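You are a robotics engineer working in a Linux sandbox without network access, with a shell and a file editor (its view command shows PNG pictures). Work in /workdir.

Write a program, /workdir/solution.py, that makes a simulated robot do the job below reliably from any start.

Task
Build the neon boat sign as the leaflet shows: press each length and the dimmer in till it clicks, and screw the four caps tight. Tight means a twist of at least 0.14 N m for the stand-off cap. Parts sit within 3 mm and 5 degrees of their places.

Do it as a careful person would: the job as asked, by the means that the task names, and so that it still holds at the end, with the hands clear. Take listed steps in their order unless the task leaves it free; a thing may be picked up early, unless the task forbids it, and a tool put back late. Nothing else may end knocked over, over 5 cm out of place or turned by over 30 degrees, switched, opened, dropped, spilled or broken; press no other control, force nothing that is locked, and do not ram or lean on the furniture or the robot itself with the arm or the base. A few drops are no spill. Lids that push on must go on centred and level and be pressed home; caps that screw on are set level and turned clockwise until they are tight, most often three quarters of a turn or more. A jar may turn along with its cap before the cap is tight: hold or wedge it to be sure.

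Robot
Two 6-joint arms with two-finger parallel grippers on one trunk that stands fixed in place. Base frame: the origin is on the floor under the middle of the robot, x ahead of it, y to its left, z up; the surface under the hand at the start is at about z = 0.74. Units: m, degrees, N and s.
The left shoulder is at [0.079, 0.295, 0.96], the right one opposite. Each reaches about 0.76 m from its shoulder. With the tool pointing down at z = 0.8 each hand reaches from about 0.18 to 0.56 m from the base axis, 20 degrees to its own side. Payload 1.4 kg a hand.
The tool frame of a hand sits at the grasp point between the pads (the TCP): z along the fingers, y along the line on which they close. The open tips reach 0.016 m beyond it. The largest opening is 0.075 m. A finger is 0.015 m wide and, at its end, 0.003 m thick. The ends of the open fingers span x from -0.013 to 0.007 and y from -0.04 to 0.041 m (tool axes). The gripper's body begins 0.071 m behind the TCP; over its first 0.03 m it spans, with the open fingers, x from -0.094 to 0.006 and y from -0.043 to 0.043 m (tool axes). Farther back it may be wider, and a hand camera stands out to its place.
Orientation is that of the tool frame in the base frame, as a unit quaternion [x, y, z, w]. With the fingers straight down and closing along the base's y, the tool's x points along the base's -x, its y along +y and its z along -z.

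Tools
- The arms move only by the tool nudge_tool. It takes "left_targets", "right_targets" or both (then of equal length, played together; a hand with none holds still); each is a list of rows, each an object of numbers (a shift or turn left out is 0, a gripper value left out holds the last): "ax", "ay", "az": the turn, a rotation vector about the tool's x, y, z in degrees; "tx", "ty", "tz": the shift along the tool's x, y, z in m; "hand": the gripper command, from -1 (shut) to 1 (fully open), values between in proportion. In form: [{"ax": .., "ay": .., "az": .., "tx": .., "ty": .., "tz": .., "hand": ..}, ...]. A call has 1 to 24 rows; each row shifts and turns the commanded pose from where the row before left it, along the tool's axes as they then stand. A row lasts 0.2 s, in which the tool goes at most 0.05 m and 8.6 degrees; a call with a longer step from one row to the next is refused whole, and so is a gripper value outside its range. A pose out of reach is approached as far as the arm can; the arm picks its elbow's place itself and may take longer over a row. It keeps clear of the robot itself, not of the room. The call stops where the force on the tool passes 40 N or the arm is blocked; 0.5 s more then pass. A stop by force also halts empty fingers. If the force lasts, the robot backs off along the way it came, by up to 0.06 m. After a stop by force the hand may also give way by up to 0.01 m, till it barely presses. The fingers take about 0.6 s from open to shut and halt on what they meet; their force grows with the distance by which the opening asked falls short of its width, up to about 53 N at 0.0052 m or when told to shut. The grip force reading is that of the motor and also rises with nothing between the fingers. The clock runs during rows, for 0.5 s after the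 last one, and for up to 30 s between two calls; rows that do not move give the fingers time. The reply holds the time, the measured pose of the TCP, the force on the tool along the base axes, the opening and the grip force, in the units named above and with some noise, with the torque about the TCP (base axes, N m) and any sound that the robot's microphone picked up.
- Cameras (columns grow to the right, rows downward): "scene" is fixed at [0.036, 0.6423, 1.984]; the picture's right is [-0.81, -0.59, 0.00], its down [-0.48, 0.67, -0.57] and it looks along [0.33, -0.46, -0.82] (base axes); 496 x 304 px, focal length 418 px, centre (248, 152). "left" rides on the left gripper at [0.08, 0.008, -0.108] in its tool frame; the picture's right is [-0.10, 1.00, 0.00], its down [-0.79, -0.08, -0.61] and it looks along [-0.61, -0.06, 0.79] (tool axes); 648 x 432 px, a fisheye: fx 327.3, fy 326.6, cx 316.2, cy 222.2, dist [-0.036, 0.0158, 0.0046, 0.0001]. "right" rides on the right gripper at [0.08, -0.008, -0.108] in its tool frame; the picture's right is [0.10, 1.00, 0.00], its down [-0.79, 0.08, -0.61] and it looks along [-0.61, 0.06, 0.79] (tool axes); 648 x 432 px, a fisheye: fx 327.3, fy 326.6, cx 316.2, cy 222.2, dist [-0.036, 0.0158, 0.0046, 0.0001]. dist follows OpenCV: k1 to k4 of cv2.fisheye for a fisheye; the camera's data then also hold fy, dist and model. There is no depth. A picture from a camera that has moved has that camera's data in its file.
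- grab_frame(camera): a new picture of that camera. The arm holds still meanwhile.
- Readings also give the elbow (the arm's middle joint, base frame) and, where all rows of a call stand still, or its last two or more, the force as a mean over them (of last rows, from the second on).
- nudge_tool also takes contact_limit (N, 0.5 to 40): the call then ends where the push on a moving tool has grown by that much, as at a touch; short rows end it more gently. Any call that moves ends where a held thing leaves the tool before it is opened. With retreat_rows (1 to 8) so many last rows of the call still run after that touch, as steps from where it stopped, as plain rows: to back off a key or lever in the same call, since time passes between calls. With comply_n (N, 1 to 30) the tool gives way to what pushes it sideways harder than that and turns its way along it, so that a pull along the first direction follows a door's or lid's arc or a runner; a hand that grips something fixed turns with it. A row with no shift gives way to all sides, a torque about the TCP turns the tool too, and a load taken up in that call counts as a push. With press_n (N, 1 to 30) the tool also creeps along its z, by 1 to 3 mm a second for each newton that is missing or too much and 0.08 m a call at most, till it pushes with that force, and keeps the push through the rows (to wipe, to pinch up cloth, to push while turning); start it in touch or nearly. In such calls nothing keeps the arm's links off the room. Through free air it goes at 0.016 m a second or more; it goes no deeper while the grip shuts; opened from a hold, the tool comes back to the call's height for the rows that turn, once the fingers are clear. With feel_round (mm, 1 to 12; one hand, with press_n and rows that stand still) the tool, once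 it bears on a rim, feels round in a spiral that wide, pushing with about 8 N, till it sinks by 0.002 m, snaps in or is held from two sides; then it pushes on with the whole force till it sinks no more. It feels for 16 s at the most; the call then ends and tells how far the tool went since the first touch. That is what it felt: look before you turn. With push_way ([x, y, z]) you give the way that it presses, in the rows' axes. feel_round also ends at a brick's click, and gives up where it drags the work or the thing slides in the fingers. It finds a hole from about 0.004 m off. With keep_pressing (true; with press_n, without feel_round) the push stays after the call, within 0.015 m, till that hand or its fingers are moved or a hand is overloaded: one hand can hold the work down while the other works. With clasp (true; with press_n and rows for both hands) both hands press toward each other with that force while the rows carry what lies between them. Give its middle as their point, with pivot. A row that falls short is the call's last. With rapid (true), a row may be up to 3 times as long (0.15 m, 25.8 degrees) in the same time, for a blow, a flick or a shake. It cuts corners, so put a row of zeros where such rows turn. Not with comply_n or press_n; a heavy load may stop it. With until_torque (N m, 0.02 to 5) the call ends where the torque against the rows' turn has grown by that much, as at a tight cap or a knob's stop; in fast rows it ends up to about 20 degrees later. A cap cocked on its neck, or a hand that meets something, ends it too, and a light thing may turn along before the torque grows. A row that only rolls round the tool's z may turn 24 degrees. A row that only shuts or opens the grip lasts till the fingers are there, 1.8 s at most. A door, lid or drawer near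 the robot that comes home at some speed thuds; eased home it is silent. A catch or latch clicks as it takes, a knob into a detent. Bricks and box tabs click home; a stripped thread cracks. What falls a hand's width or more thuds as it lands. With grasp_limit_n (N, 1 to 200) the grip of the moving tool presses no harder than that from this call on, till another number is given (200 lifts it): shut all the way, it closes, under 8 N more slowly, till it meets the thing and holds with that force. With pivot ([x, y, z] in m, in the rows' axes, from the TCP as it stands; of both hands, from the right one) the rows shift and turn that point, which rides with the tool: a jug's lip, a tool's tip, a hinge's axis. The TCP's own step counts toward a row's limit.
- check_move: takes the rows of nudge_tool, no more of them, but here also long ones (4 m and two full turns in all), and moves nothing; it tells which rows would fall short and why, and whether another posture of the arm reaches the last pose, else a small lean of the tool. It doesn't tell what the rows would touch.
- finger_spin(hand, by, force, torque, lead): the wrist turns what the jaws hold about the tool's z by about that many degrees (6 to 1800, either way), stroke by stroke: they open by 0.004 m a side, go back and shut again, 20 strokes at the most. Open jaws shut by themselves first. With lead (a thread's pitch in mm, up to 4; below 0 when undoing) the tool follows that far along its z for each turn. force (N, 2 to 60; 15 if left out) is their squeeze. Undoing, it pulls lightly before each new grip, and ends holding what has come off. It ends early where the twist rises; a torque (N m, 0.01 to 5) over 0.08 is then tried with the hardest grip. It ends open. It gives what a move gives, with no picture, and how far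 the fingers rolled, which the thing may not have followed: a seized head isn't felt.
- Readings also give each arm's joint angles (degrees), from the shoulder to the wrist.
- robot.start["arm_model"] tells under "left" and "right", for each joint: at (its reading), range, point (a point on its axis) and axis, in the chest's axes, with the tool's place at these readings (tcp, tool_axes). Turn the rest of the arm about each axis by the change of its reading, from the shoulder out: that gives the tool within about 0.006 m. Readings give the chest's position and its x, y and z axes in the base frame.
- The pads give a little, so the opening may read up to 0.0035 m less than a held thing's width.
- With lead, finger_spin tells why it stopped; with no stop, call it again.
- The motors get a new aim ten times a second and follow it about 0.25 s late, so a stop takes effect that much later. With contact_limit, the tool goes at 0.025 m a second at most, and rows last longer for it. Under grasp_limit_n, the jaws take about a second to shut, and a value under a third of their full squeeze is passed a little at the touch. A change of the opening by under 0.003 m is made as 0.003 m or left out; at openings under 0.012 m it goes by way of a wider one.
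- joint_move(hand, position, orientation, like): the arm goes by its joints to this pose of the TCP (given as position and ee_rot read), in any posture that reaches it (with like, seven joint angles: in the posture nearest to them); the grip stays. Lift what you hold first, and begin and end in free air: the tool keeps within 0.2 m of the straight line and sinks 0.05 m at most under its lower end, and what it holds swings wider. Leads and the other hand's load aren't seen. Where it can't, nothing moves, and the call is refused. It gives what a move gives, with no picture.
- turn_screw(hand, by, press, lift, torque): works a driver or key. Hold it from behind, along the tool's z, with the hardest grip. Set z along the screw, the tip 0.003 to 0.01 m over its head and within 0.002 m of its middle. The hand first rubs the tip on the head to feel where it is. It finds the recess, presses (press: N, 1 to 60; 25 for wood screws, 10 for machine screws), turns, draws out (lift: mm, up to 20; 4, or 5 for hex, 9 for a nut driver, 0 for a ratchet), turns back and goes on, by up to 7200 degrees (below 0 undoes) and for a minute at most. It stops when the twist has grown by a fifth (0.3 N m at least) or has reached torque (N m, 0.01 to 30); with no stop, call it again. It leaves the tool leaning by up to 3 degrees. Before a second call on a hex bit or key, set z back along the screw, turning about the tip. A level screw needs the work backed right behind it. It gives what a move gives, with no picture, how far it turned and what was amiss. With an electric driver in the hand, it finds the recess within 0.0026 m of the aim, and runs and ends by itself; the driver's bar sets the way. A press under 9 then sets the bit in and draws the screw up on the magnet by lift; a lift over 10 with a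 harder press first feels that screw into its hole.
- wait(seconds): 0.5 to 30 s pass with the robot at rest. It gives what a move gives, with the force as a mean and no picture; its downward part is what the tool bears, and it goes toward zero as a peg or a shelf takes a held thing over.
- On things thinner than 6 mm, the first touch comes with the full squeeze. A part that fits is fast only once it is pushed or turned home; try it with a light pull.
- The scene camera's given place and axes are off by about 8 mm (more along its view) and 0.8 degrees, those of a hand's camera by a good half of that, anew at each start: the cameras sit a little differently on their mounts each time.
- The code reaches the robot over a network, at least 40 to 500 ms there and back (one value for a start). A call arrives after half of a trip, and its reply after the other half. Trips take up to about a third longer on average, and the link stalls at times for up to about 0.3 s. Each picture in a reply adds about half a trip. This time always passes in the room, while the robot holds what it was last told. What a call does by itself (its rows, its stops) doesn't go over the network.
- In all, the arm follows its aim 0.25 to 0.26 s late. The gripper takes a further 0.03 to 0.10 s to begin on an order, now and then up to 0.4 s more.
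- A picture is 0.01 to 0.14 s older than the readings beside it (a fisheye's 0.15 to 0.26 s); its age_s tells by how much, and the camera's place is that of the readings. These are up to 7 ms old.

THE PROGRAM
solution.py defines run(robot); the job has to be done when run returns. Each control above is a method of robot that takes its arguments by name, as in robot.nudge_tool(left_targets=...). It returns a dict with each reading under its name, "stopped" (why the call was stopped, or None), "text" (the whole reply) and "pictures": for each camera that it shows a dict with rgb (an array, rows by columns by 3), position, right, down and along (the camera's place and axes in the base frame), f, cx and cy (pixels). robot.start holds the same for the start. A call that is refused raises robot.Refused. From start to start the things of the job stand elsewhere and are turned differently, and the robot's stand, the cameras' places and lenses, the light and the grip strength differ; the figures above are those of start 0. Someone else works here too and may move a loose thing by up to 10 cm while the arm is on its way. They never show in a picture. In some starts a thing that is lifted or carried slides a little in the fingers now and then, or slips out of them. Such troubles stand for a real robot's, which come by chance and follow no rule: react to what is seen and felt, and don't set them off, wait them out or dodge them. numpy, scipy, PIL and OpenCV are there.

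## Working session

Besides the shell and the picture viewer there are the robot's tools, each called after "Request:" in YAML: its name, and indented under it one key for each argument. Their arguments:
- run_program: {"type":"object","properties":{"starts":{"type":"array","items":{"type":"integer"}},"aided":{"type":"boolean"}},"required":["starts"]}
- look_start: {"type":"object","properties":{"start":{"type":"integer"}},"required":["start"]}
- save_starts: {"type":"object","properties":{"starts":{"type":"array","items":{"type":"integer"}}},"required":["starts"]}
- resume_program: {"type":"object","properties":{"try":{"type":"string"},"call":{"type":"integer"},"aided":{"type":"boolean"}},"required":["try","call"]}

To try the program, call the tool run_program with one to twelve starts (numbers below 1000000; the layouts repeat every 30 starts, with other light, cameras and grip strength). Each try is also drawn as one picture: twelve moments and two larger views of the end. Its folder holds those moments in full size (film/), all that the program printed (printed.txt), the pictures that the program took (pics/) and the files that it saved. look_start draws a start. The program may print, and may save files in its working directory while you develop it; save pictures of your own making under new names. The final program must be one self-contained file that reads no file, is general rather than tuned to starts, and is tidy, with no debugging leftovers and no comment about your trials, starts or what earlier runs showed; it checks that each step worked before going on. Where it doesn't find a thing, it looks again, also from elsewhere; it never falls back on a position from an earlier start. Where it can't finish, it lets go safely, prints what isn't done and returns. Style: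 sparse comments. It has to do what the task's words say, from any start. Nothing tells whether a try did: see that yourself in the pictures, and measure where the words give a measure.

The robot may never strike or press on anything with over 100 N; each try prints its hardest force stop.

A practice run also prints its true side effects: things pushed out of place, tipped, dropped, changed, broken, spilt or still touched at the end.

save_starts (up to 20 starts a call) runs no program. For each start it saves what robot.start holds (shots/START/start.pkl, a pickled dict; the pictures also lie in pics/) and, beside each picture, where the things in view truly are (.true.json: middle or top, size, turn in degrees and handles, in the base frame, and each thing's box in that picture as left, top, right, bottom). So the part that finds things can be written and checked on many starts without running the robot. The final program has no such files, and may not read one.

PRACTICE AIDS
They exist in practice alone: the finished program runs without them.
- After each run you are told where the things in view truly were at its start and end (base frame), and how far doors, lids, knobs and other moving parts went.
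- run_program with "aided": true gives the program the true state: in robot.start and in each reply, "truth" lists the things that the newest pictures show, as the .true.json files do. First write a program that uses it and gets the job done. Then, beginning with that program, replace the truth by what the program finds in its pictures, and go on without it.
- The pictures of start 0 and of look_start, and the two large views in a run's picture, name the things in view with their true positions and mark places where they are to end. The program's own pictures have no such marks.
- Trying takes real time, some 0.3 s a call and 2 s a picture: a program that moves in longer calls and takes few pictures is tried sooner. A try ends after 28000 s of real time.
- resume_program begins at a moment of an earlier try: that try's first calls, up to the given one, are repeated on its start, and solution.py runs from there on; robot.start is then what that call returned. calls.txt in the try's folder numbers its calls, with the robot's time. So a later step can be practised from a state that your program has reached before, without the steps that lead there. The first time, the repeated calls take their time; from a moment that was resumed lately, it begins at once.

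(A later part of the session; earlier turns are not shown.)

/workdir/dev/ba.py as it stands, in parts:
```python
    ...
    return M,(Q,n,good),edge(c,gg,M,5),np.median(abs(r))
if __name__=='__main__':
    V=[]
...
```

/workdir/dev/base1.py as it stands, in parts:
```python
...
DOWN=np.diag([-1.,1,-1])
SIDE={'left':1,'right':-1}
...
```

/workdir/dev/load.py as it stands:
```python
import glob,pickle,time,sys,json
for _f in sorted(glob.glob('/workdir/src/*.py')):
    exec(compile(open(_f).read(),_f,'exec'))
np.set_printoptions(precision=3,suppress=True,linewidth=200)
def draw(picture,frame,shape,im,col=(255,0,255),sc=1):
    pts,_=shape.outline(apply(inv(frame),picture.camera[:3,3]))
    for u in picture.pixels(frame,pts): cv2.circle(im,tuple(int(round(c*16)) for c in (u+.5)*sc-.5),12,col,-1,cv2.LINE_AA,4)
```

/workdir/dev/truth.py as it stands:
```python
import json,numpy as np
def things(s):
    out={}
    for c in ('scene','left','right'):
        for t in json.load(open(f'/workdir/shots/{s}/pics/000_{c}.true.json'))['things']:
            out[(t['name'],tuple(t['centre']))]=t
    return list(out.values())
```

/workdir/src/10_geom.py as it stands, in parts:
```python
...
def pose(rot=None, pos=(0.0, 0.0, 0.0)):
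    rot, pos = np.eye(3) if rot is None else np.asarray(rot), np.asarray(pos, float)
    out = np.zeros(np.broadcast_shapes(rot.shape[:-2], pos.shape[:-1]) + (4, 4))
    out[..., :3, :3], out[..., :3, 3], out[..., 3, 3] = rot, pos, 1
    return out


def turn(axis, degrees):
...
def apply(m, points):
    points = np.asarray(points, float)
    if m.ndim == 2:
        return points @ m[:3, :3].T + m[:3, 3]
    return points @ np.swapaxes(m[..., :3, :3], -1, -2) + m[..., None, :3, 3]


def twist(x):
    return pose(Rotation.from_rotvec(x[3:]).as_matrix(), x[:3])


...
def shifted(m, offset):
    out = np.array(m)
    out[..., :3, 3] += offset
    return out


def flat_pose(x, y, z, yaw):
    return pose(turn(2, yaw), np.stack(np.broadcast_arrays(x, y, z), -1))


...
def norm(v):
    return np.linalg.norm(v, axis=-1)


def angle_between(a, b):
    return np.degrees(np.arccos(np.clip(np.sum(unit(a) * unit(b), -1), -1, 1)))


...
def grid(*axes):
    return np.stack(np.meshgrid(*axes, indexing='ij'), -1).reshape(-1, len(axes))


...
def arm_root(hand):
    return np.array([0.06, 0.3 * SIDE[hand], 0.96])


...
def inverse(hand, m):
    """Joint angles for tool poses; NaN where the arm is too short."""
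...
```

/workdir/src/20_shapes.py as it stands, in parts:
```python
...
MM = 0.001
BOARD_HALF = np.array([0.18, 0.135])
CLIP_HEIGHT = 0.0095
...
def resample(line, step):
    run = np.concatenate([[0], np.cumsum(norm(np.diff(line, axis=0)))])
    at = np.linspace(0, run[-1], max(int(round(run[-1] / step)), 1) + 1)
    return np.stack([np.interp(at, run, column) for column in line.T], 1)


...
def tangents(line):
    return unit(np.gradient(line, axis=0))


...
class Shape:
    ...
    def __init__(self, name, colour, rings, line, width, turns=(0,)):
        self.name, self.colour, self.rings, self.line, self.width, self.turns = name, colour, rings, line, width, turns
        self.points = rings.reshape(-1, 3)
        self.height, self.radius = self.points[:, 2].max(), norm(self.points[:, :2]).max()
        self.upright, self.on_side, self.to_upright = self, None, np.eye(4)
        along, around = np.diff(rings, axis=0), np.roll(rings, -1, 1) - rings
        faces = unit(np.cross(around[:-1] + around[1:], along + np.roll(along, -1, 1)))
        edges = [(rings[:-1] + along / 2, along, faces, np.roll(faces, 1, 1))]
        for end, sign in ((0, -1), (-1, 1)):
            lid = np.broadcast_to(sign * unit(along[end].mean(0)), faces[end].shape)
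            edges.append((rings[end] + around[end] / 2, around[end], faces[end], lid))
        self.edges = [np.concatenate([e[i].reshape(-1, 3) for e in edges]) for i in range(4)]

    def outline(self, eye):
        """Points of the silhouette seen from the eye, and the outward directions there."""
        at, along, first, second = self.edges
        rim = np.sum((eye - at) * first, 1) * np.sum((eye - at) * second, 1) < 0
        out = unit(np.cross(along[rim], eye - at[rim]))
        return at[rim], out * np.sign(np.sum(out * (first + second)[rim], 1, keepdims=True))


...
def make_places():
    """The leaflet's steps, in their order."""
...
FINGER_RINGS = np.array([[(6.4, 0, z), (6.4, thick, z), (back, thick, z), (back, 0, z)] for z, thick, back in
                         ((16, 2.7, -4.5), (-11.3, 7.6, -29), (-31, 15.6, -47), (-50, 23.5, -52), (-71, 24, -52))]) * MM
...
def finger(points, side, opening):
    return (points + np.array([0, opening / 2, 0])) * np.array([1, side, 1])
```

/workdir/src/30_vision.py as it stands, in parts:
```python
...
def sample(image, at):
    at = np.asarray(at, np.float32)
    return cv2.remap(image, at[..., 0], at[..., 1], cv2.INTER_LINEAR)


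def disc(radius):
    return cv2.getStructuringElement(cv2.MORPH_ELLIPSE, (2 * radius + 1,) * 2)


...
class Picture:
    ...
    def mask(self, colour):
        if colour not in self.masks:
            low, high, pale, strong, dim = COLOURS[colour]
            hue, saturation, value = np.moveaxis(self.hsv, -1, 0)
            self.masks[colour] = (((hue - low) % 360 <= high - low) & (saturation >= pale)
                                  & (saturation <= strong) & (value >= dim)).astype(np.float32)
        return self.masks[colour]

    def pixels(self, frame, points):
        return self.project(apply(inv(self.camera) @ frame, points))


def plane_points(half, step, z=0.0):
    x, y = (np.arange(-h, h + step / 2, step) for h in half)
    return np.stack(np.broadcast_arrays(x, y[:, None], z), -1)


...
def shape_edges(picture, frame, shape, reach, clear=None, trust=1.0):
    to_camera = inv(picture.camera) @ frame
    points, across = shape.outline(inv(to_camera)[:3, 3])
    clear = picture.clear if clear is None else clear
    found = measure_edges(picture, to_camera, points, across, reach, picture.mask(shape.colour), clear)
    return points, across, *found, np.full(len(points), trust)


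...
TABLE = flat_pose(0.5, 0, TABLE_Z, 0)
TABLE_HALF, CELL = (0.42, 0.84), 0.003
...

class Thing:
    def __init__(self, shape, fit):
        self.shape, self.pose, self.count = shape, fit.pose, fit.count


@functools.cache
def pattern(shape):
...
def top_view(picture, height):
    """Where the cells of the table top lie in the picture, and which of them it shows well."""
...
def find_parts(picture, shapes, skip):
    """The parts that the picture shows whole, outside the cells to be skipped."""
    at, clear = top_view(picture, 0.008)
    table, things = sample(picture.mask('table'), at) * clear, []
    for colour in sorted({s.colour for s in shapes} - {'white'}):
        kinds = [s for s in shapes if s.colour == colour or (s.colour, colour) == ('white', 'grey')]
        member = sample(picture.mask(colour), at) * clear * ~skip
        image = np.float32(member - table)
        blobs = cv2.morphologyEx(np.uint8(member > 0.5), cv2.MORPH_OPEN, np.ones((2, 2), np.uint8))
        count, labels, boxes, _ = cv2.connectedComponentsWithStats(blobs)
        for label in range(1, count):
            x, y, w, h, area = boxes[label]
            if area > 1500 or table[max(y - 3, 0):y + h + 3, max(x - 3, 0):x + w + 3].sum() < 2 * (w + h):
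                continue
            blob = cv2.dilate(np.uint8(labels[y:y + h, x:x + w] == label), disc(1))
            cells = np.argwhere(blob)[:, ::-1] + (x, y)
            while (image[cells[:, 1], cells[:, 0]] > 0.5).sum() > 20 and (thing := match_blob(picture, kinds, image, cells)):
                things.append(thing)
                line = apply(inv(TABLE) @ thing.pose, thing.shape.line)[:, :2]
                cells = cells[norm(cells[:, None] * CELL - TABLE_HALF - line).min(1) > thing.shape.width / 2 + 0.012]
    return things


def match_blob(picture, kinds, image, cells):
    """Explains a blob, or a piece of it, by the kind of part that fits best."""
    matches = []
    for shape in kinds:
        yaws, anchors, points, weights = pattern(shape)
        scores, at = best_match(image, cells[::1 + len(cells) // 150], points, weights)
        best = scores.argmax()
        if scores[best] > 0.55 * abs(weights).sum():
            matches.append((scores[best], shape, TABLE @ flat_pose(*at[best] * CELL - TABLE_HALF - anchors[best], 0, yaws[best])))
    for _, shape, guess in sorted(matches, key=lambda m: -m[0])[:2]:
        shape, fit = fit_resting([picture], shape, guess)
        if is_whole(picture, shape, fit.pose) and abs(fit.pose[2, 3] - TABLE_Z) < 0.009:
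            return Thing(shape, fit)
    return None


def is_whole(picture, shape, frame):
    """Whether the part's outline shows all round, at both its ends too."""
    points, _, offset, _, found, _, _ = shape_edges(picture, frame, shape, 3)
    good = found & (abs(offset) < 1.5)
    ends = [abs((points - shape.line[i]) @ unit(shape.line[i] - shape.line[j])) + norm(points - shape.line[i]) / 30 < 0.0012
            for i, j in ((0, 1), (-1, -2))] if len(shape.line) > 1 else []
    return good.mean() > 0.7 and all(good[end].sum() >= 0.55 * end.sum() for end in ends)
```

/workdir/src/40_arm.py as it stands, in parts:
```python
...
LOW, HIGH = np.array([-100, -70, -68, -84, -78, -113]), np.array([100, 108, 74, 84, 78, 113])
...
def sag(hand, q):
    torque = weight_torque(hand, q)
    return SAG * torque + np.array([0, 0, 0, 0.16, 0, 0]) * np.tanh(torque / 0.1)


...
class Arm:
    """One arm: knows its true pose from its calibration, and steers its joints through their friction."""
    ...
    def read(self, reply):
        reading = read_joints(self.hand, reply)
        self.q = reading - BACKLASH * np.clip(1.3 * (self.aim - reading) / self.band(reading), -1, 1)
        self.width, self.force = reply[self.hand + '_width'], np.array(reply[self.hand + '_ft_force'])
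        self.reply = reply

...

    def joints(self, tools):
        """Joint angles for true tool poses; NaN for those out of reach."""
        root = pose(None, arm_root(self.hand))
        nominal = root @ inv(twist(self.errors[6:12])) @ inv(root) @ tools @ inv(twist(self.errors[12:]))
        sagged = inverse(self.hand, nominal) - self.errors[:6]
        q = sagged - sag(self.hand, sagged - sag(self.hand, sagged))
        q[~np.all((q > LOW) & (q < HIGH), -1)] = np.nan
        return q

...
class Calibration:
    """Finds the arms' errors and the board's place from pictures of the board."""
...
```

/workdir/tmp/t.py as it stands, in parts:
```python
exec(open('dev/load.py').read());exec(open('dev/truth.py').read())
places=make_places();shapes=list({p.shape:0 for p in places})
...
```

```bash
cd /workdir && python3 - <<'E'
s=open('src/20_shapes.py').read()
s=s.replace('''        self.edges = [np.concatenate([e[i].reshape(-1, 3) for e in edges]) for i in range(4)]
''','''        self.edges = [np.concatenate([e[i].reshape(-1, 3) for e in edges]) for i in range(4)]
        self.end = np.repeat([0, 1, 2], [e[0].size // 3 for e in edges])
''')
s=s.replace('''        """Points of the silhouette seen from the eye, and the outward directions there."""''','''        """Points of the silhouette seen from the eye, the outward directions there, and the end that each is on."""''')
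s=s.replace("rim], 1, keepdims=True))\n","rim], 1, keepdims=True)), self.end[rim]\n")
open('src/20_shapes.py','w').write(s)
s=open('src/30_vision.py').read()
s=s.replace("    points, across = shape.outline(inv(to_camera)[:3, 3])","    points, across, _ = shape.outline(inv(to_camera)[:3, 3])")
a=s.index('def is_whole')
s=s[:a]+'''def is_whole(picture, shape, frame):
    """Whether the part's outline shows all round, at both its ends too."""
    _, _, offset, _, found, _, _ = shape_edges(picture, frame, shape, 3)
    good, end = found & (abs(offset) < 1.5), shape.outline(apply(inv(frame), picture.camera[:3, 3]))[2]
    return good.mean() > 0.7 and all(good[end == e].sum() >= 0.55 * (end == e).sum() for e in (1, 2))
'''
s=s.replace('''            while (image[cells[:, 1], cells[:, 0]] > 0.5).sum() > 20 and (thing := match_blob(picture, kinds, image, cells)):
                things.append(thing)
''','''            for _ in range(3):
                thing = (image[cells[:, 1], cells[:, 0]] > 0.5).sum() > 20 and match_blob(picture, kinds, image, cells)
                if not thing:
                    break
                things.append(thing)
''')
s=s.replace('''class Thing:
    def __init__(self, shape, fit):
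        self.shape, self.pose, self.count = shape, fit.pose, fit.count
''','''class Thing:
    """A loose part, and from how far away it was seen."""

    def __init__(self, shape, frame, distance):
        self.shape, self.pose, self.distance = shape, frame, distance
''').replace("return Thing(shape, fit)","return Thing(shape, fit.pose, norm(fit.pose[:3, 3] - picture.camera[:3, 3]))")
open('src/30_vision.py','w').write(s)
s=open('dev/load.py').read().replace("pts,_=","pts,_,_=");open('dev/load.py','w').write(s)
s=open('src/40_arm.py').read()
s=s.replace('''    def joints(self, tools):
        """Joint angles for true tool poses; NaN for those out of reach."""
        root = pose(None, arm_root(self.hand))
        nominal = root @ inv(twist(self.errors[6:12])) @ inv(root) @ tools @ inv(twist(self.errors[12:]))
        sagged = inverse(self.hand, nominal) - self.errors[:6]
        q = sagged - sag(self.hand, sagged - sag(self.hand, sagged))
''','''    def sagged_joints(self, tools):
        root = pose(None, arm_root(self.hand))
        nominal = (root @ inv(twist(self.errors[6:12])) @ inv(root)) @ tools @ inv(twist(self.errors[12:]))
        return inverse(self.hand, nominal) - self.errors[:6]

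    def joints(self, tools):
        """Joint angles for true tool poses; NaN for those out of reach."""
        sagged = self.sagged_joints(tools)
        q = sagged - sag(self.hand, sagged - sag(self.hand, sagged))
''')
open('src/40_arm.py','w').write(s)
E
cat > src/50_bench.py <<'E'
# ---------------------------------------------------------------- the bench: what lies where, and where there is room

ROBOT_FRONT = 0.15


def hand_points():
    """Points along a finger's edges, and points on the rest of the hand."""
    front, back = FINGER_RINGS[:3, 1], FINGER_RINGS[:3, 2]
    rails = [*FINGER_RINGS[:3].swapaxes(0, 1), (2 * front + back) / 3, (front + 2 * back) / 3]
    edges = np.concatenate([resample(rail[i:i + 2], step) for rail in rails for i, step in ((0, 0.003), (1, 0.007))])
    body = [grid(np.linspace(-0.094, 0.008, 7), np.linspace(-0.045, 0.045, 6), (-0.071, -0.105)),
            grid(np.linspace(-0.052, 0.008, 4), (-0.04, 0.04), (-0.05,)),
            grid((-0.085, -0.005), (-0.04, 0.04), (-0.14, -0.2)),
            grid((0.03, 0.05), (-0.01, 0.01), (-0.11,))]
    return edges, np.concatenate(body)


FINGER_POINTS, BODY_POINTS = hand_points()
CAMERA_POINTS = grid((-0.015, 0.015), (-0.015, 0.015), (-0.026, 0.002))


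def fingers(opening):
    return np.concatenate([finger(FINGER_POINTS, side, opening) for side in (1, -1)])


def fixtures(place):
    """Footprints, in the part's frame, of the clips, stops or stud at a place."""
    shape = place.shape
    if shape.name == 'cap':
        return [grid((-0.003, 0.003), (-0.003, 0.003), (0,))]
    line, along = shape.line, tangents(shape.line)
    spots = [(line[0] - 0.002 * along[0], along[0], 0.001, 0.004), (line[-1] + 0.002 * along[-1], along[-1], 0.001, 0.004)]
    for clip in place.clips:
        way = along[norm(line[:, :2] - clip).argmin()]
        spots += [(np.r_[clip, 0] + side * (shape.width / 2 + 0.0018) * np.cross(UP, way), way, 0.004, 0.0012) for side in (1, -1)]
    return [at + grid((-long, long), (-wide, wide)) @ np.array([way, np.cross(UP, way)]) for at, way, long, wide in spots]


class Relief:
    """The heights of all that stands on the table, a millimetre to the cell."""

    def __init__(self, bench, without=None):
        self.fine = cv2.resize(bench.clutter(), None, fx=3, fy=3, interpolation=cv2.INTER_NEAREST)
        layers = [(BOARD_Z, apply(bench.board, grid(*np.outer(BOARD_HALF, (-1, 1)), (0,))))]
        solids = [(t.pose, t.shape) for t in bench.things if t is not without]
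        for place in bench.places:
            seat = bench.board @ place.seat
            layers += [(BOARD_Z + CLIP_HEIGHT, apply(seat, outline)) for outline in fixtures(place)]
            solids += [(seat, place.shape)] * (place.state != 'empty')
        for frame, shape in solids:
            rings = apply(frame, shape.rings)
            layers += [(rings[..., 2].max(), np.concatenate(pair)) for pair in zip(rings, rings[1:])]
        for top, outline in sorted(layers, key=lambda layer: layer[0]):
            cv2.fillConvexPoly(self.fine, cv2.convexHull(self.cells(outline)), float(top))
        self.fine = cv2.dilate(self.fine, np.ones((3, 3), np.uint8))
        self.coarse = cv2.dilate(self.fine, np.ones((19, 19), np.uint8))

    def cells(self, points):
        cells = np.rint((points[..., :2] - (TABLE[:2, 3] - TABLE_HALF)) / MM + 1).astype(np.int32)
        return np.clip(cells, 0, np.array(self.fine.shape[::-1], np.int32) - 1)

    def room_below(self, layer, points):
        cells = self.cells(points)
        return (points[..., 2] - layer[cells[..., 1], cells[..., 0]]).min(-1)

    def clearance(self, arm, tools, opening):
        """How far the hand could sink from each pose; negative where it would touch something."""
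        body = apply(tools, np.r_[BODY_POINTS, apply(arm.mount, CAMERA_POINTS)])
        tips = apply(tools, fingers(opening))
        room = np.minimum(self.room_below(self.fine, tips), self.room_below(self.coarse, body) - 0.005)
        return np.where(np.any((body[..., 0] < ROBOT_FRONT) & (body[..., 2] < 0.92), -1), -1.0, room)


class Bench:
    def __init__(self, calibration):
        self.calibration, self.places, self.things = calibration, make_places(), []
        self.cells = apply(TABLE, plane_points(TABLE_HALF, CELL))
        self.bare, self.open, self.pale = (np.zeros(self.cells.shape[:2], bool) for _ in range(3))

    @property
    def board(self):
        return self.calibration.board

    def off_board(self, points):
        return (abs(apply(inv(self.board), points)[..., :2]) - BOARD_HALF).max(-1)

    def near_things(self, radius, without=None):
        near = np.zeros(self.bare.shape, np.uint8)
        for thing in self.things:
            if thing is not without:
                line = np.rint((apply(inv(TABLE) @ thing.pose, thing.shape.line)[:, :2] + TABLE_HALF) / CELL).astype(np.int32)
                cv2.polylines(near, [np.r_[line, line[-1:]]], False, 1, int((2 * radius + thing.shape.width) / CELL))
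        return near > 0

    def note(self, picture):
        """Takes in what a picture shows of the table and of the parts on it."""
        at, clear = top_view(picture, 0)
        bare, floor, pale = (sample(picture.mask(colour), at) * clear > 0.9 for colour in ('table', 'floor', 'grey'))
        self.bare, self.open, self.pale = self.bare | bare, self.open | bare | floor, self.pale | pale
        self.things = [t for t in self.things if not is_gone(picture, t)]
        for new in find_parts(picture, list({p.shape: 0 for p in self.places}), self.off_board(self.cells) < 0.003):
            same = [t for t in self.things if overlap(t, new)]
            if all(new.distance < t.distance + 0.03 for t in same):
                self.things = [t for t in self.things if t not in same] + [new]

    def clutter(self):
        """Heights for what is neither table nor part: small things are low, large ones may be tall."""
        unknown = np.uint8(~self.open & ~self.near_things(0.02) & (self.off_board(self.cells) > 0.035))
        unknown &= cv2.dilate(np.uint8(self.pale & ~self.open), disc(10))
        large = cv2.dilate(cv2.morphologyEx(unknown, cv2.MORPH_OPEN, disc(8)), disc(8)) & unknown & (self.cells[..., 0] > 0.55)
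        return np.float32(TABLE_Z + 0.02 * cv2.morphologyEx(unknown, cv2.MORPH_OPEN, disc(1)) + 0.25 * large)

    def elbow_room(self, thing):
        """For each cell, the distance to anything but bare table."""
        free = (self.bare | self.near_things(0.006)) & ~self.near_things(0.003, thing) & (self.off_board(self.cells) > 0)
        return cv2.distanceTransform(cv2.morphologyEx(np.uint8(free), cv2.MORPH_CLOSE, disc(1)), cv2.DIST_L2, 3) * CELL


def is_gone(picture, thing):
    at = picture.pixels(thing.pose, thing.shape.line[None] + 0.008 * UP)
    near = norm(thing.pose[:3, 3] - picture.camera[:3, 3]) < max(thing.distance + 0.05, 0.3)
    return near and (sample(cv2.erode(picture.mask('table'), disc(4)) * picture.clear, at) > 0.9).mean() > 0.4


def overlap(a, b):
    return norm(apply(a.pose, a.shape.line)[:, None] - apply(b.pose, b.shape.line)).min() < 0.011
E
cat > src/60_plan.py <<'E'
# ---------------------------------------------------------------- planning grasps

PITCHES = (-30, -15, 0, 12, 24, 33, 41, 47, 52)
PAD = np.array([(x, 0, z) for x, z in grid(np.arange(-20, 6.5, 0.5), np.arange(0, 16.1, 0.5)) if x > -4.5 - 0.9 * (16 - z)]) * MM
GAP = 0.0045  # between an open finger and the part
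HOVER = 0.04
FLIP_ROLL = 58


class Grasps:
    """Tool poses in a part's frame, with the opening that they need and a cost."""

    def __init__(self, shape, rolls=(0,), skews=(0,)):
        if len(shape.line) == 1:
            sites, headings, skews = np.zeros((1, 3)), np.zeros(1), np.arange(0, 180, 12)
        else:
            line = resample(shape.line, 0.002)
            picks = np.unique(np.linspace(2, len(line) - 3, min(len(line) - 4, 25)).round().astype(int))
            sites, headings = line[picks], np.degrees(np.arctan2(*tangents(line)[picks, 1::-1].T))
        tips = (0.003, 0.0105) if shape.name == 'dimmer' else (0.003,)
        site, about, pitch, roll, skew, tip = grid(range(len(sites)), (0, 180), PITCHES, rolls, skews, tips).T
        site, slant = site.astype(int), np.sin(np.radians(abs(roll)))
        rolled = turn(2, headings[site] + skew) @ turn(0, roll) @ turn(2, about)
        skew = skew * (len(shape.line) > 1)
        self.opening = (shape.width + 0.011 * np.sin(np.radians(abs(skew)))) / np.cos(np.radians(skew)) + 2 * GAP
        tip = np.maximum(tip, 0.0012 + ((self.opening - shape.width) / 2 + 0.0027) * slant)
        middles = {}
        for angle in PITCHES:
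            pad = PAD @ (turn(1, -angle) @ DOWN).T
            middles[angle] = pad[pad[:, 2] < pad[:, 2].min() + 0.0065, 0].mean(), pad[:, 2].min()
        ahead, lowest = np.array([middles[angle] for angle in pitch]).T
        rise = (tip + shape.width / 2 * slant - 0.007) / np.cos(np.radians(roll)) - lowest
        position = sites[site] + 0.007 * UP + (rolled @ np.c_[-ahead, 0 * rise, rise][..., None])[..., 0]
        self.tools = pose(rolled @ turn(1, -pitch) @ DOWN, position)
        self.sites = sites[site]
        off_centre = norm(self.sites - shape.line.mean(0))
        self.cost = (((pitch - 5) / 38) ** 2 + 2 * (pitch > 50) + (skew / 14) ** 2 + (off_centre / 0.06) ** 2
                     + grip_flaws(shape, self.sites))
        self.rolls = roll


def grip_flaws(shape, sites):
    """Costs for gripping in a tight bend or at the very end."""
    if len(shape.line) == 1:
        return 0
    line = resample(shape.line, 0.002)
    near = norm(sites[:, None] - line) < 0.008
    along = tangents(line)
    bend = np.array([angle_between(along[n][0], along[n][-1]) for n in near])
    return (bend / 40) ** 2 + 0.25 * (8 - near.sum(1)).clip(0) ** 1.5


grasps_for = functools.cache(Grasps)


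def strain(arm, tools, lift=HOVER):
    """A cost for joints near their limits, at the poses or above them; infinite out of reach."""
    cost = 0
    for q in (arm.sagged_joints(tools), arm.sagged_joints(shifted(tools, lift * UP))):
        margin = np.nan_to_num(np.minimum(q - LOW, HIGH - q), nan=-1)
        near = np.sum((1 - margin / (12, 12, 22, 12, 12, 12)).clip(0) ** 2, -1)
        cost = np.maximum(cost, np.where(margin.min(-1) > 3, 4 * near + (q[..., 5] / 130) ** 2, np.inf))
    return cost


def clearances(relief, arm, tools, openings, wanted):
    """The hand's clearance at the wanted poses, each with its opening."""
    room = np.full(wanted.shape, -1.0)
    openings = np.broadcast_to(openings, wanted.shape)
    for opening in np.unique(openings[wanted]):
        chosen = wanted & (openings == opening)
        room[chosen] = relief.clearance(arm, tools[chosen], opening)
    return room


def rate_picks(relief, arm, thing, grasps):
    tools = thing.pose @ grasps.tools
    cost = grasps.cost + strain(arm, tools)
    return np.where(clearances(relief, arm, tools, grasps.opening, np.isfinite(cost)) > 0.0005, cost, np.inf)


def rate_seats(bench, relief, arm, place, holds):
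    """For tool poses in the part's frame: the cost of seating it, the part's pose there, and how far short of home it stays."""
    shape = place.shape
    turns = np.arange(0, 360, 12) if shape.name == 'cap' else shape.turns
    yaw, lean = grid(turns, (0, -5, 5, -10, 10, -15, 15) if shape.on_side else (0,)).T
    seats = bench.board @ place.seat @ pose(turn(2, yaw) @ turn(0, lean), np.outer(0.006 * np.sin(np.radians(abs(lean))), UP))
    tools = seats @ holds[:, None]
    cost = strain(arm, tools) + 0.8 * (lean != 0) + (lean / 9) ** 2
    room = np.minimum(*(clearances(relief, arm, tools, shape.width + gap, np.isfinite(cost)) for gap in (0, 0.006)))
    short = (0.0008 - room).clip(0)
    cost = np.where(short < 0.0075, cost + 1.5 * (short > 0), np.inf)
    best = cost.argmin(1)
    rows = np.arange(len(holds))
    return cost[rows, best], seats[best], short[rows, best]


def lever(place, sites):
    """How far a grip lies from the line between the clips."""
    if not len(place.clips):
        return 0
    return norm(sites[:, None, :2] - np.linspace(place.clips[0], place.clips[-1], 7)[2:-2]).min(1)


def diverse(cost, grasps, count):
    """Indices of cheap grasps that differ from one another."""
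    chosen, cost = [], cost.copy()
    while len(chosen) < count and np.isfinite(cost.min()):
        chosen.append(cost.argmin())
        alike = np.einsum('ij,nij->n', grasps.tools[chosen[-1], :3, :3], grasps.tools[:, :3, :3]) > 2.9
        cost[alike] += 1.5
        cost[chosen[-1]] = np.inf
    return chosen


def resting_pose(shape, hold, flip):
    """The part's pose for setting it down, from the frame in which it is then to rest."""
    rest = np.eye(4)
    if flip:
        down = (inv(shape.to_upright) @ hold)[:3, 2]
        lean = np.degrees(np.arctan2(down[1], -down[2]))
        rest = pose(turn(0, np.sign(lean) * FLIP_ROLL - lean)) @ inv(shape.to_upright)
    points = np.r_[apply(rest, shape.points), apply(rest @ hold, fingers(shape.width + 0.003))]
    return shifted(rest, -points[:, 2].min() * UP)


class Move:
    """One pick and one put: onto the board where there is no spot, else onto that spot of the table."""

    def __init__(self, cost, arm, thing, grasps, index, spot=None, flip=False):
        self.cost, self.arm, self.thing, self.spot, self.flip = cost, arm, thing, spot, flip
        self.hold, self.opening = grasps.tools[index], grasps.opening[index]


class Planner:
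    """Plans the next move that brings a loose part to its place."""

    def __init__(self, bench, arms, thing, place):
        self.bench, self.arms, self.thing, self.place = bench, arms, thing, place
        self.relief = Relief(bench)
        self.final = grasps_for(place.shape)
        self.seat_costs = {arm: self.seating(arm) for arm in arms}

    def seating(self, arm):
        if self.place.shape.name == 'cap':
            tilts, index = np.unique(self.final.tools[:, 2, 2].round(4), return_inverse=True)
            firsts = [np.flatnonzero(index == i)[0] for i in range(len(tilts))]
            return rate_seats(self.bench, self.relief, arm, self.place, self.final.tools[firsts])[0][index]
        cost = rate_seats(self.bench, self.relief, arm, self.place, self.final.tools)[0]
        return cost + (lever(self.place, self.final.sites) / 0.025) ** 2

    def best(self):
        direct = self.direct()
        floor = min((self.final.cost + cost).min() for cost in self.seat_costs.values())
        if direct and direct.cost < floor + 3.5:
            return direct
        hop = self.hop(True)
        return min((m for m in (direct, hop) if m), key=lambda m: m.cost, default=None) or self.hop(False)

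    def direct(self):
        moves = []
        for arm in self.arms if self.thing.shape is self.place.shape else ():
            cost = rate_picks(self.relief, arm, self.thing, self.final) + self.seat_costs[arm]
            moves += [Move(cost.min(), arm, self.thing, self.final, cost.argmin())] * bool(np.isfinite(cost.min()))
        return min(moves, key=lambda m: m.cost, default=None)

    def spots(self):
        """Poses on the table with room around the part, and a cost for those with little."""
        room, shape = self.bench.elbow_room(self.thing), self.place.shape
        cells = np.argwhere(room[::8, ::8] > 0.02)[:, ::-1] * 8
        yaws = [0] if shape.name == 'cap' else np.arange(0, 360, 30)
        at, yaw = np.repeat(cells * CELL - TABLE_HALF, len(yaws), 0), np.tile(yaws, len(cells))
        local = flat_pose(*at.T, 0, yaw)
        line = np.rint((apply(local, shape.line)[..., :2] + TABLE_HALF) / CELL).astype(int)
        least = room[line[..., 1].clip(0, room.shape[0] - 1), line[..., 0].clip(0, room.shape[1] - 1)].min(1) - shape.width / 2
        keep = (least > 0.016) & (local[:, 0, 3] + TABLE[0, 3] < 0.68)
        return TABLE @ local[keep], (0.05 - least[keep]).clip(0) ** 2 * 1200

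    def hop(self, last):
        """A move on the table: the last one before seating, or else one toward a handier spot."""
        shape, (spots, crowded) = self.thing.shape, self.spots()
        lying = shape is not self.place.shape
        finals = [(arm, i) for arm in self.arms for i in diverse(self.final.cost + self.seat_costs[arm], self.final, 4)]
        if not finals or not len(spots):
            return None
        if last:
            after = np.array([self.final.cost[i] + self.seat_costs[arm][i] + strain(arm, spots @ self.final.tools[i])
                              for arm, i in finals])
        else:
            root = arm_root(min(finals, key=lambda f: self.seat_costs[f[0]][f[1]])[0].hand)
            after = (abs(norm(spots[:, :2, 3] - root[:2]) - 0.36)[None] / 0.05) ** 1.5
        worth = after.min(0) + crowded + 2 * norm(spots[:, :2, 3] - self.thing.pose[:2, 3])
        order = np.argsort(worth)[:np.isfinite(worth).sum()]
        spots, worth, follow = spots[order], worth[order], after.argmin(0)[order]
        emptied = Relief(self.bench, self.thing)
        kinds = [(True, (14, 7), (0,))] * lying + [(False, (0, -10, 10, -20, 20), (0, -16, 16, -30, 30))] * (not (lying and last))
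        for flip, rolls, skews in kinds:
            grasps, options = grasps_for(shape, rolls, skews), []
            for arm in self.arms:
                picks = rate_picks(self.relief, arm, self.thing, grasps) + ((grasps.rolls - rolls[0]) / 9) ** 2
                for index in diverse(picks, grasps, 4):
                    hold = resting_pose(shape, grasps.tools[index], flip) @ grasps.tools[index]
                    cost = picks[index] + worth + strain(arm, spots @ hold)
                    options += [(cost[s], arm, index, hold, s) for s in np.argsort(cost)[:150] if np.isfinite(cost[s])]
            for cost, arm, index, hold, s in sorted(options, key=lambda o: o[0]):
                checks = [(arm, hold)] + [(a, self.final.tools[i]) for a, i in finals[follow[s]:follow[s] + last]]
                if all(emptied.clearance(a, shifted(spots[s] @ h, MM * UP), shape.width + 0.01) > 0 for a, h in checks):
                    return Move(cost + 2.5, arm, self.thing, grasps, index, spots[s], flip)
        return None
E
cat > dev/plantest.py <<'E'
exec(open('/workdir/dev/load.py').read());exec(open('/workdir/dev/truth.py').read())
class R: pass
def setup(s,seed=0):
    r=R();r.start=pickle.load(open(f'/workdir/shots/{s}/start.pkl','rb'))
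    arms={h:Arm(r,h) for h in SIDE};cal=Calibration(arms);th=things(s);b=[t for t in th if 'board' in t['name']][0]
    cal.board=flat_pose(*b['centre'][:2],BOARD_Z,b['yaw']);bench=Bench(cal);rng=np.random.default_rng(s+seed)
    sh={p.shape.name:p.shape for p in bench.places}
    for t in th:
        n=t['name'].replace('neon ','')
        if n not in sh: continue
        k=sh[n];yaw=t['yaw']+(90 if n in('mast','dimmer') else 0)
        if t['tilt']>45: k=k.on_side;yaw+=180*rng.integers(2)
        mid=(k.points.max(0)+k.points.min(0))/2*[1,1,0]
        bench.things.append(Thing(k,flat_pose(*t['centre'][:2],TABLE_Z,yaw)@pose(None,-mid),.3))
    c=bench.cells;near=min(apply(t.pose,t.shape.points)[:,0].min() for t in bench.things)-.015
    near=min(near,apply(cal.board,grid((-.18,.18),(-.135,.135),(0,)))[:,0].min()-.02)
    leaf=(c[...,0]>b['centre'][0]+.24)&(abs(c[...,1]-b['centre'][1]-.03)<.17)&~bench.near_things(.03)
    bench.bare=(c[...,0]>near)&(abs(c[...,1]-b['centre'][1])<.62)&~leaf;bench.open=~leaf;bench.pale=leaf
    while sum(t.shape.name=='cap' for t in bench.things)<4:
        p=np.array([rng.uniform(near+.03,.72),rng.uniform(-.65,-.1),TABLE_Z])
        if norm(p[:2]-[.06,-.3])<.69 and bench.off_board(p)>.03 and min(norm(apply(t.pose,t.shape.line)-p).min() for t in bench.things)>.04 and not(p[0]>b['centre'][0]+.2 and abs(p[1]-b['centre'][1]-.03)<.2):
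            bench.things.append(Thing(sh['cap'],pose(None,p),.3))
    return bench,list(arms.values())
if __name__=='__main__':
  for s in map(int,sys.argv[1:]):
    bench,arms=setup(s);out=[];t0=time.time();n=0
    for place in bench.places:
        th=[t for t in bench.things if t.shape.upright is place.shape]
        th=min(th,key=lambda t:norm(t.pose[:3,3]-(bench.board@place.seat)[:3,3]));o=''
        for k in range(5):
            pl=Planner(bench,arms,th,place);m=pl.best();n+=1
            if m is None: o+='NONE' if any(np.isfinite(c).any() for c in pl.seat_costs.values()) else 'NOSEAT';break
            h=m.arm.hand[0]
            if m.spot is None:
                c,seat,short=rate_seats(bench,pl.relief,m.arm,place,m.hold[None]);lean=angle_between(seat[0,:3,2],UP)
                o+='%s%.0f'%(h,m.cost)+('s'*int(short[0]>0))+('/%.0f'%lean if lean>1 else '');break
            o+=h+('F' if m.flip else 'M')+('%.0f'%m.cost if m.cost>9 else '')+'>';th.pose=m.spot
            if m.flip: th.shape=th.shape.upright
        else: o+='LOOP'
        bench.things.remove(th);place.state='seated';out.append(place.shape.name[:4]+':'+o)
    print(s,n,'%.0fs'%(time.time()-t0),' '.join(out),flush=True)
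E
(python3 dev/plantest.py 0 1 11 > tmp/o1 2>&1 &  python3 dev/plantest.py 22 19 15 > tmp/o2 2>&1; wait); cat tmp/o1 tmp/o2
```

```text
0 42 35s wave:r0 wave:rM>r1 hull:r0 deck:lM>lM>lM>lM>lM>LOOP mast:l1 penn:lM>lM>lM>lM>lM>LOOP jib:l1 main:l3 hori:rM>rM>rM>rM>rM>LOOP sun:rM>r1 long:lM>lM>lM>lM>lM>LOOP shor:lM>lM>lM>lM>lM>LOOP gull:r3s gull:r4s dimm:l0 cap:r0 cap:r1 cap:r0 cap:rM>l1
1 43 44s wave:r0 wave:r0 hull:l2 deck:lM>rM>rM>rM>rM>LOOP mast:lM>lM>lM>lM>lM>LOOP penn:lM>rM>rM>rM>rM>LOOP jib:r1 main:r1 hori:rM>rM>rM>rM>rM>LOOP sun:r4 long:lM>lM>lM>lM>lM>LOOP shor:lM>rM>rM>rM>rM>LOOP gull:r2s gull:r4s dimm:r2 cap:r0 cap:r0 cap:r1 cap:r0
11 41 30s wave:l0 wave:r1 hull:l0 deck:lM>lM>lM>lM>lM>LOOP mast:lM>lM>lM>lM>lM>LOOP penn:NOSEAT jib:l4 main:l4 hori:rM>lM>lM>lM>lM>LOOP sun:r1 long:rM>rM>rM>rM>rM>LOOP shor:lM>lM>lM>lM>lM>LOOP gull:r4s gull:rM>r2s dimm:l1 cap:r0 cap:r1 cap:r1 cap:rM>l1
22 40 36s wave:r1 wave:r1 hull:r1 deck:l1 mast:lM>lM>lM>lM>lM>LOOP penn:lM14>lM>lM>lM>lM>LOOP jib:lM>l1 main:r2 hori:rM>lM>lM>lM>lM>LOOP sun:r1 long:lM>lM>lM>lM>lM>LOOP shor:lM>lM>lM>lM>lM>LOOP gull:r4s gull:r2s dimm:l1 cap:r0 cap:r1 cap:r1 cap:r2
19 40 32s wave:r1 wave:r0 hull:l1 deck:lM>lM>lM>lM>lM>LOOP mast:r1 penn:lM>rM>rM>rM>rM>LOOP jib:l1 main:r1 hori:rM12>rM>rM>rM>rM>LOOP sun:r1 long:lM>rM>rM>rM>rM>LOOP shor:lM>rM>rM>rM>rM>LOOP gull:r2s gull:rM>r2s dimm:l1 cap:r0 cap:r1 cap:r0 cap:r1
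15 38 30s wave:r0 wave:rM>r1 hull:l0 deck:l0 mast:r0 penn:lM>lM>lM>lM>lM>LOOP jib:l2 main:r1 hori:rM>rM>rM>rM>rM>LOOP sun:rM14>r1 long:lM>lM>lM>lM>lM>LOOP shor:lM>lM>lM>lM>lM>LOOP gull:r2s gull:r2s dimm:lM>l0 cap:r0 cap:r0 cap:r0 cap:r0
```

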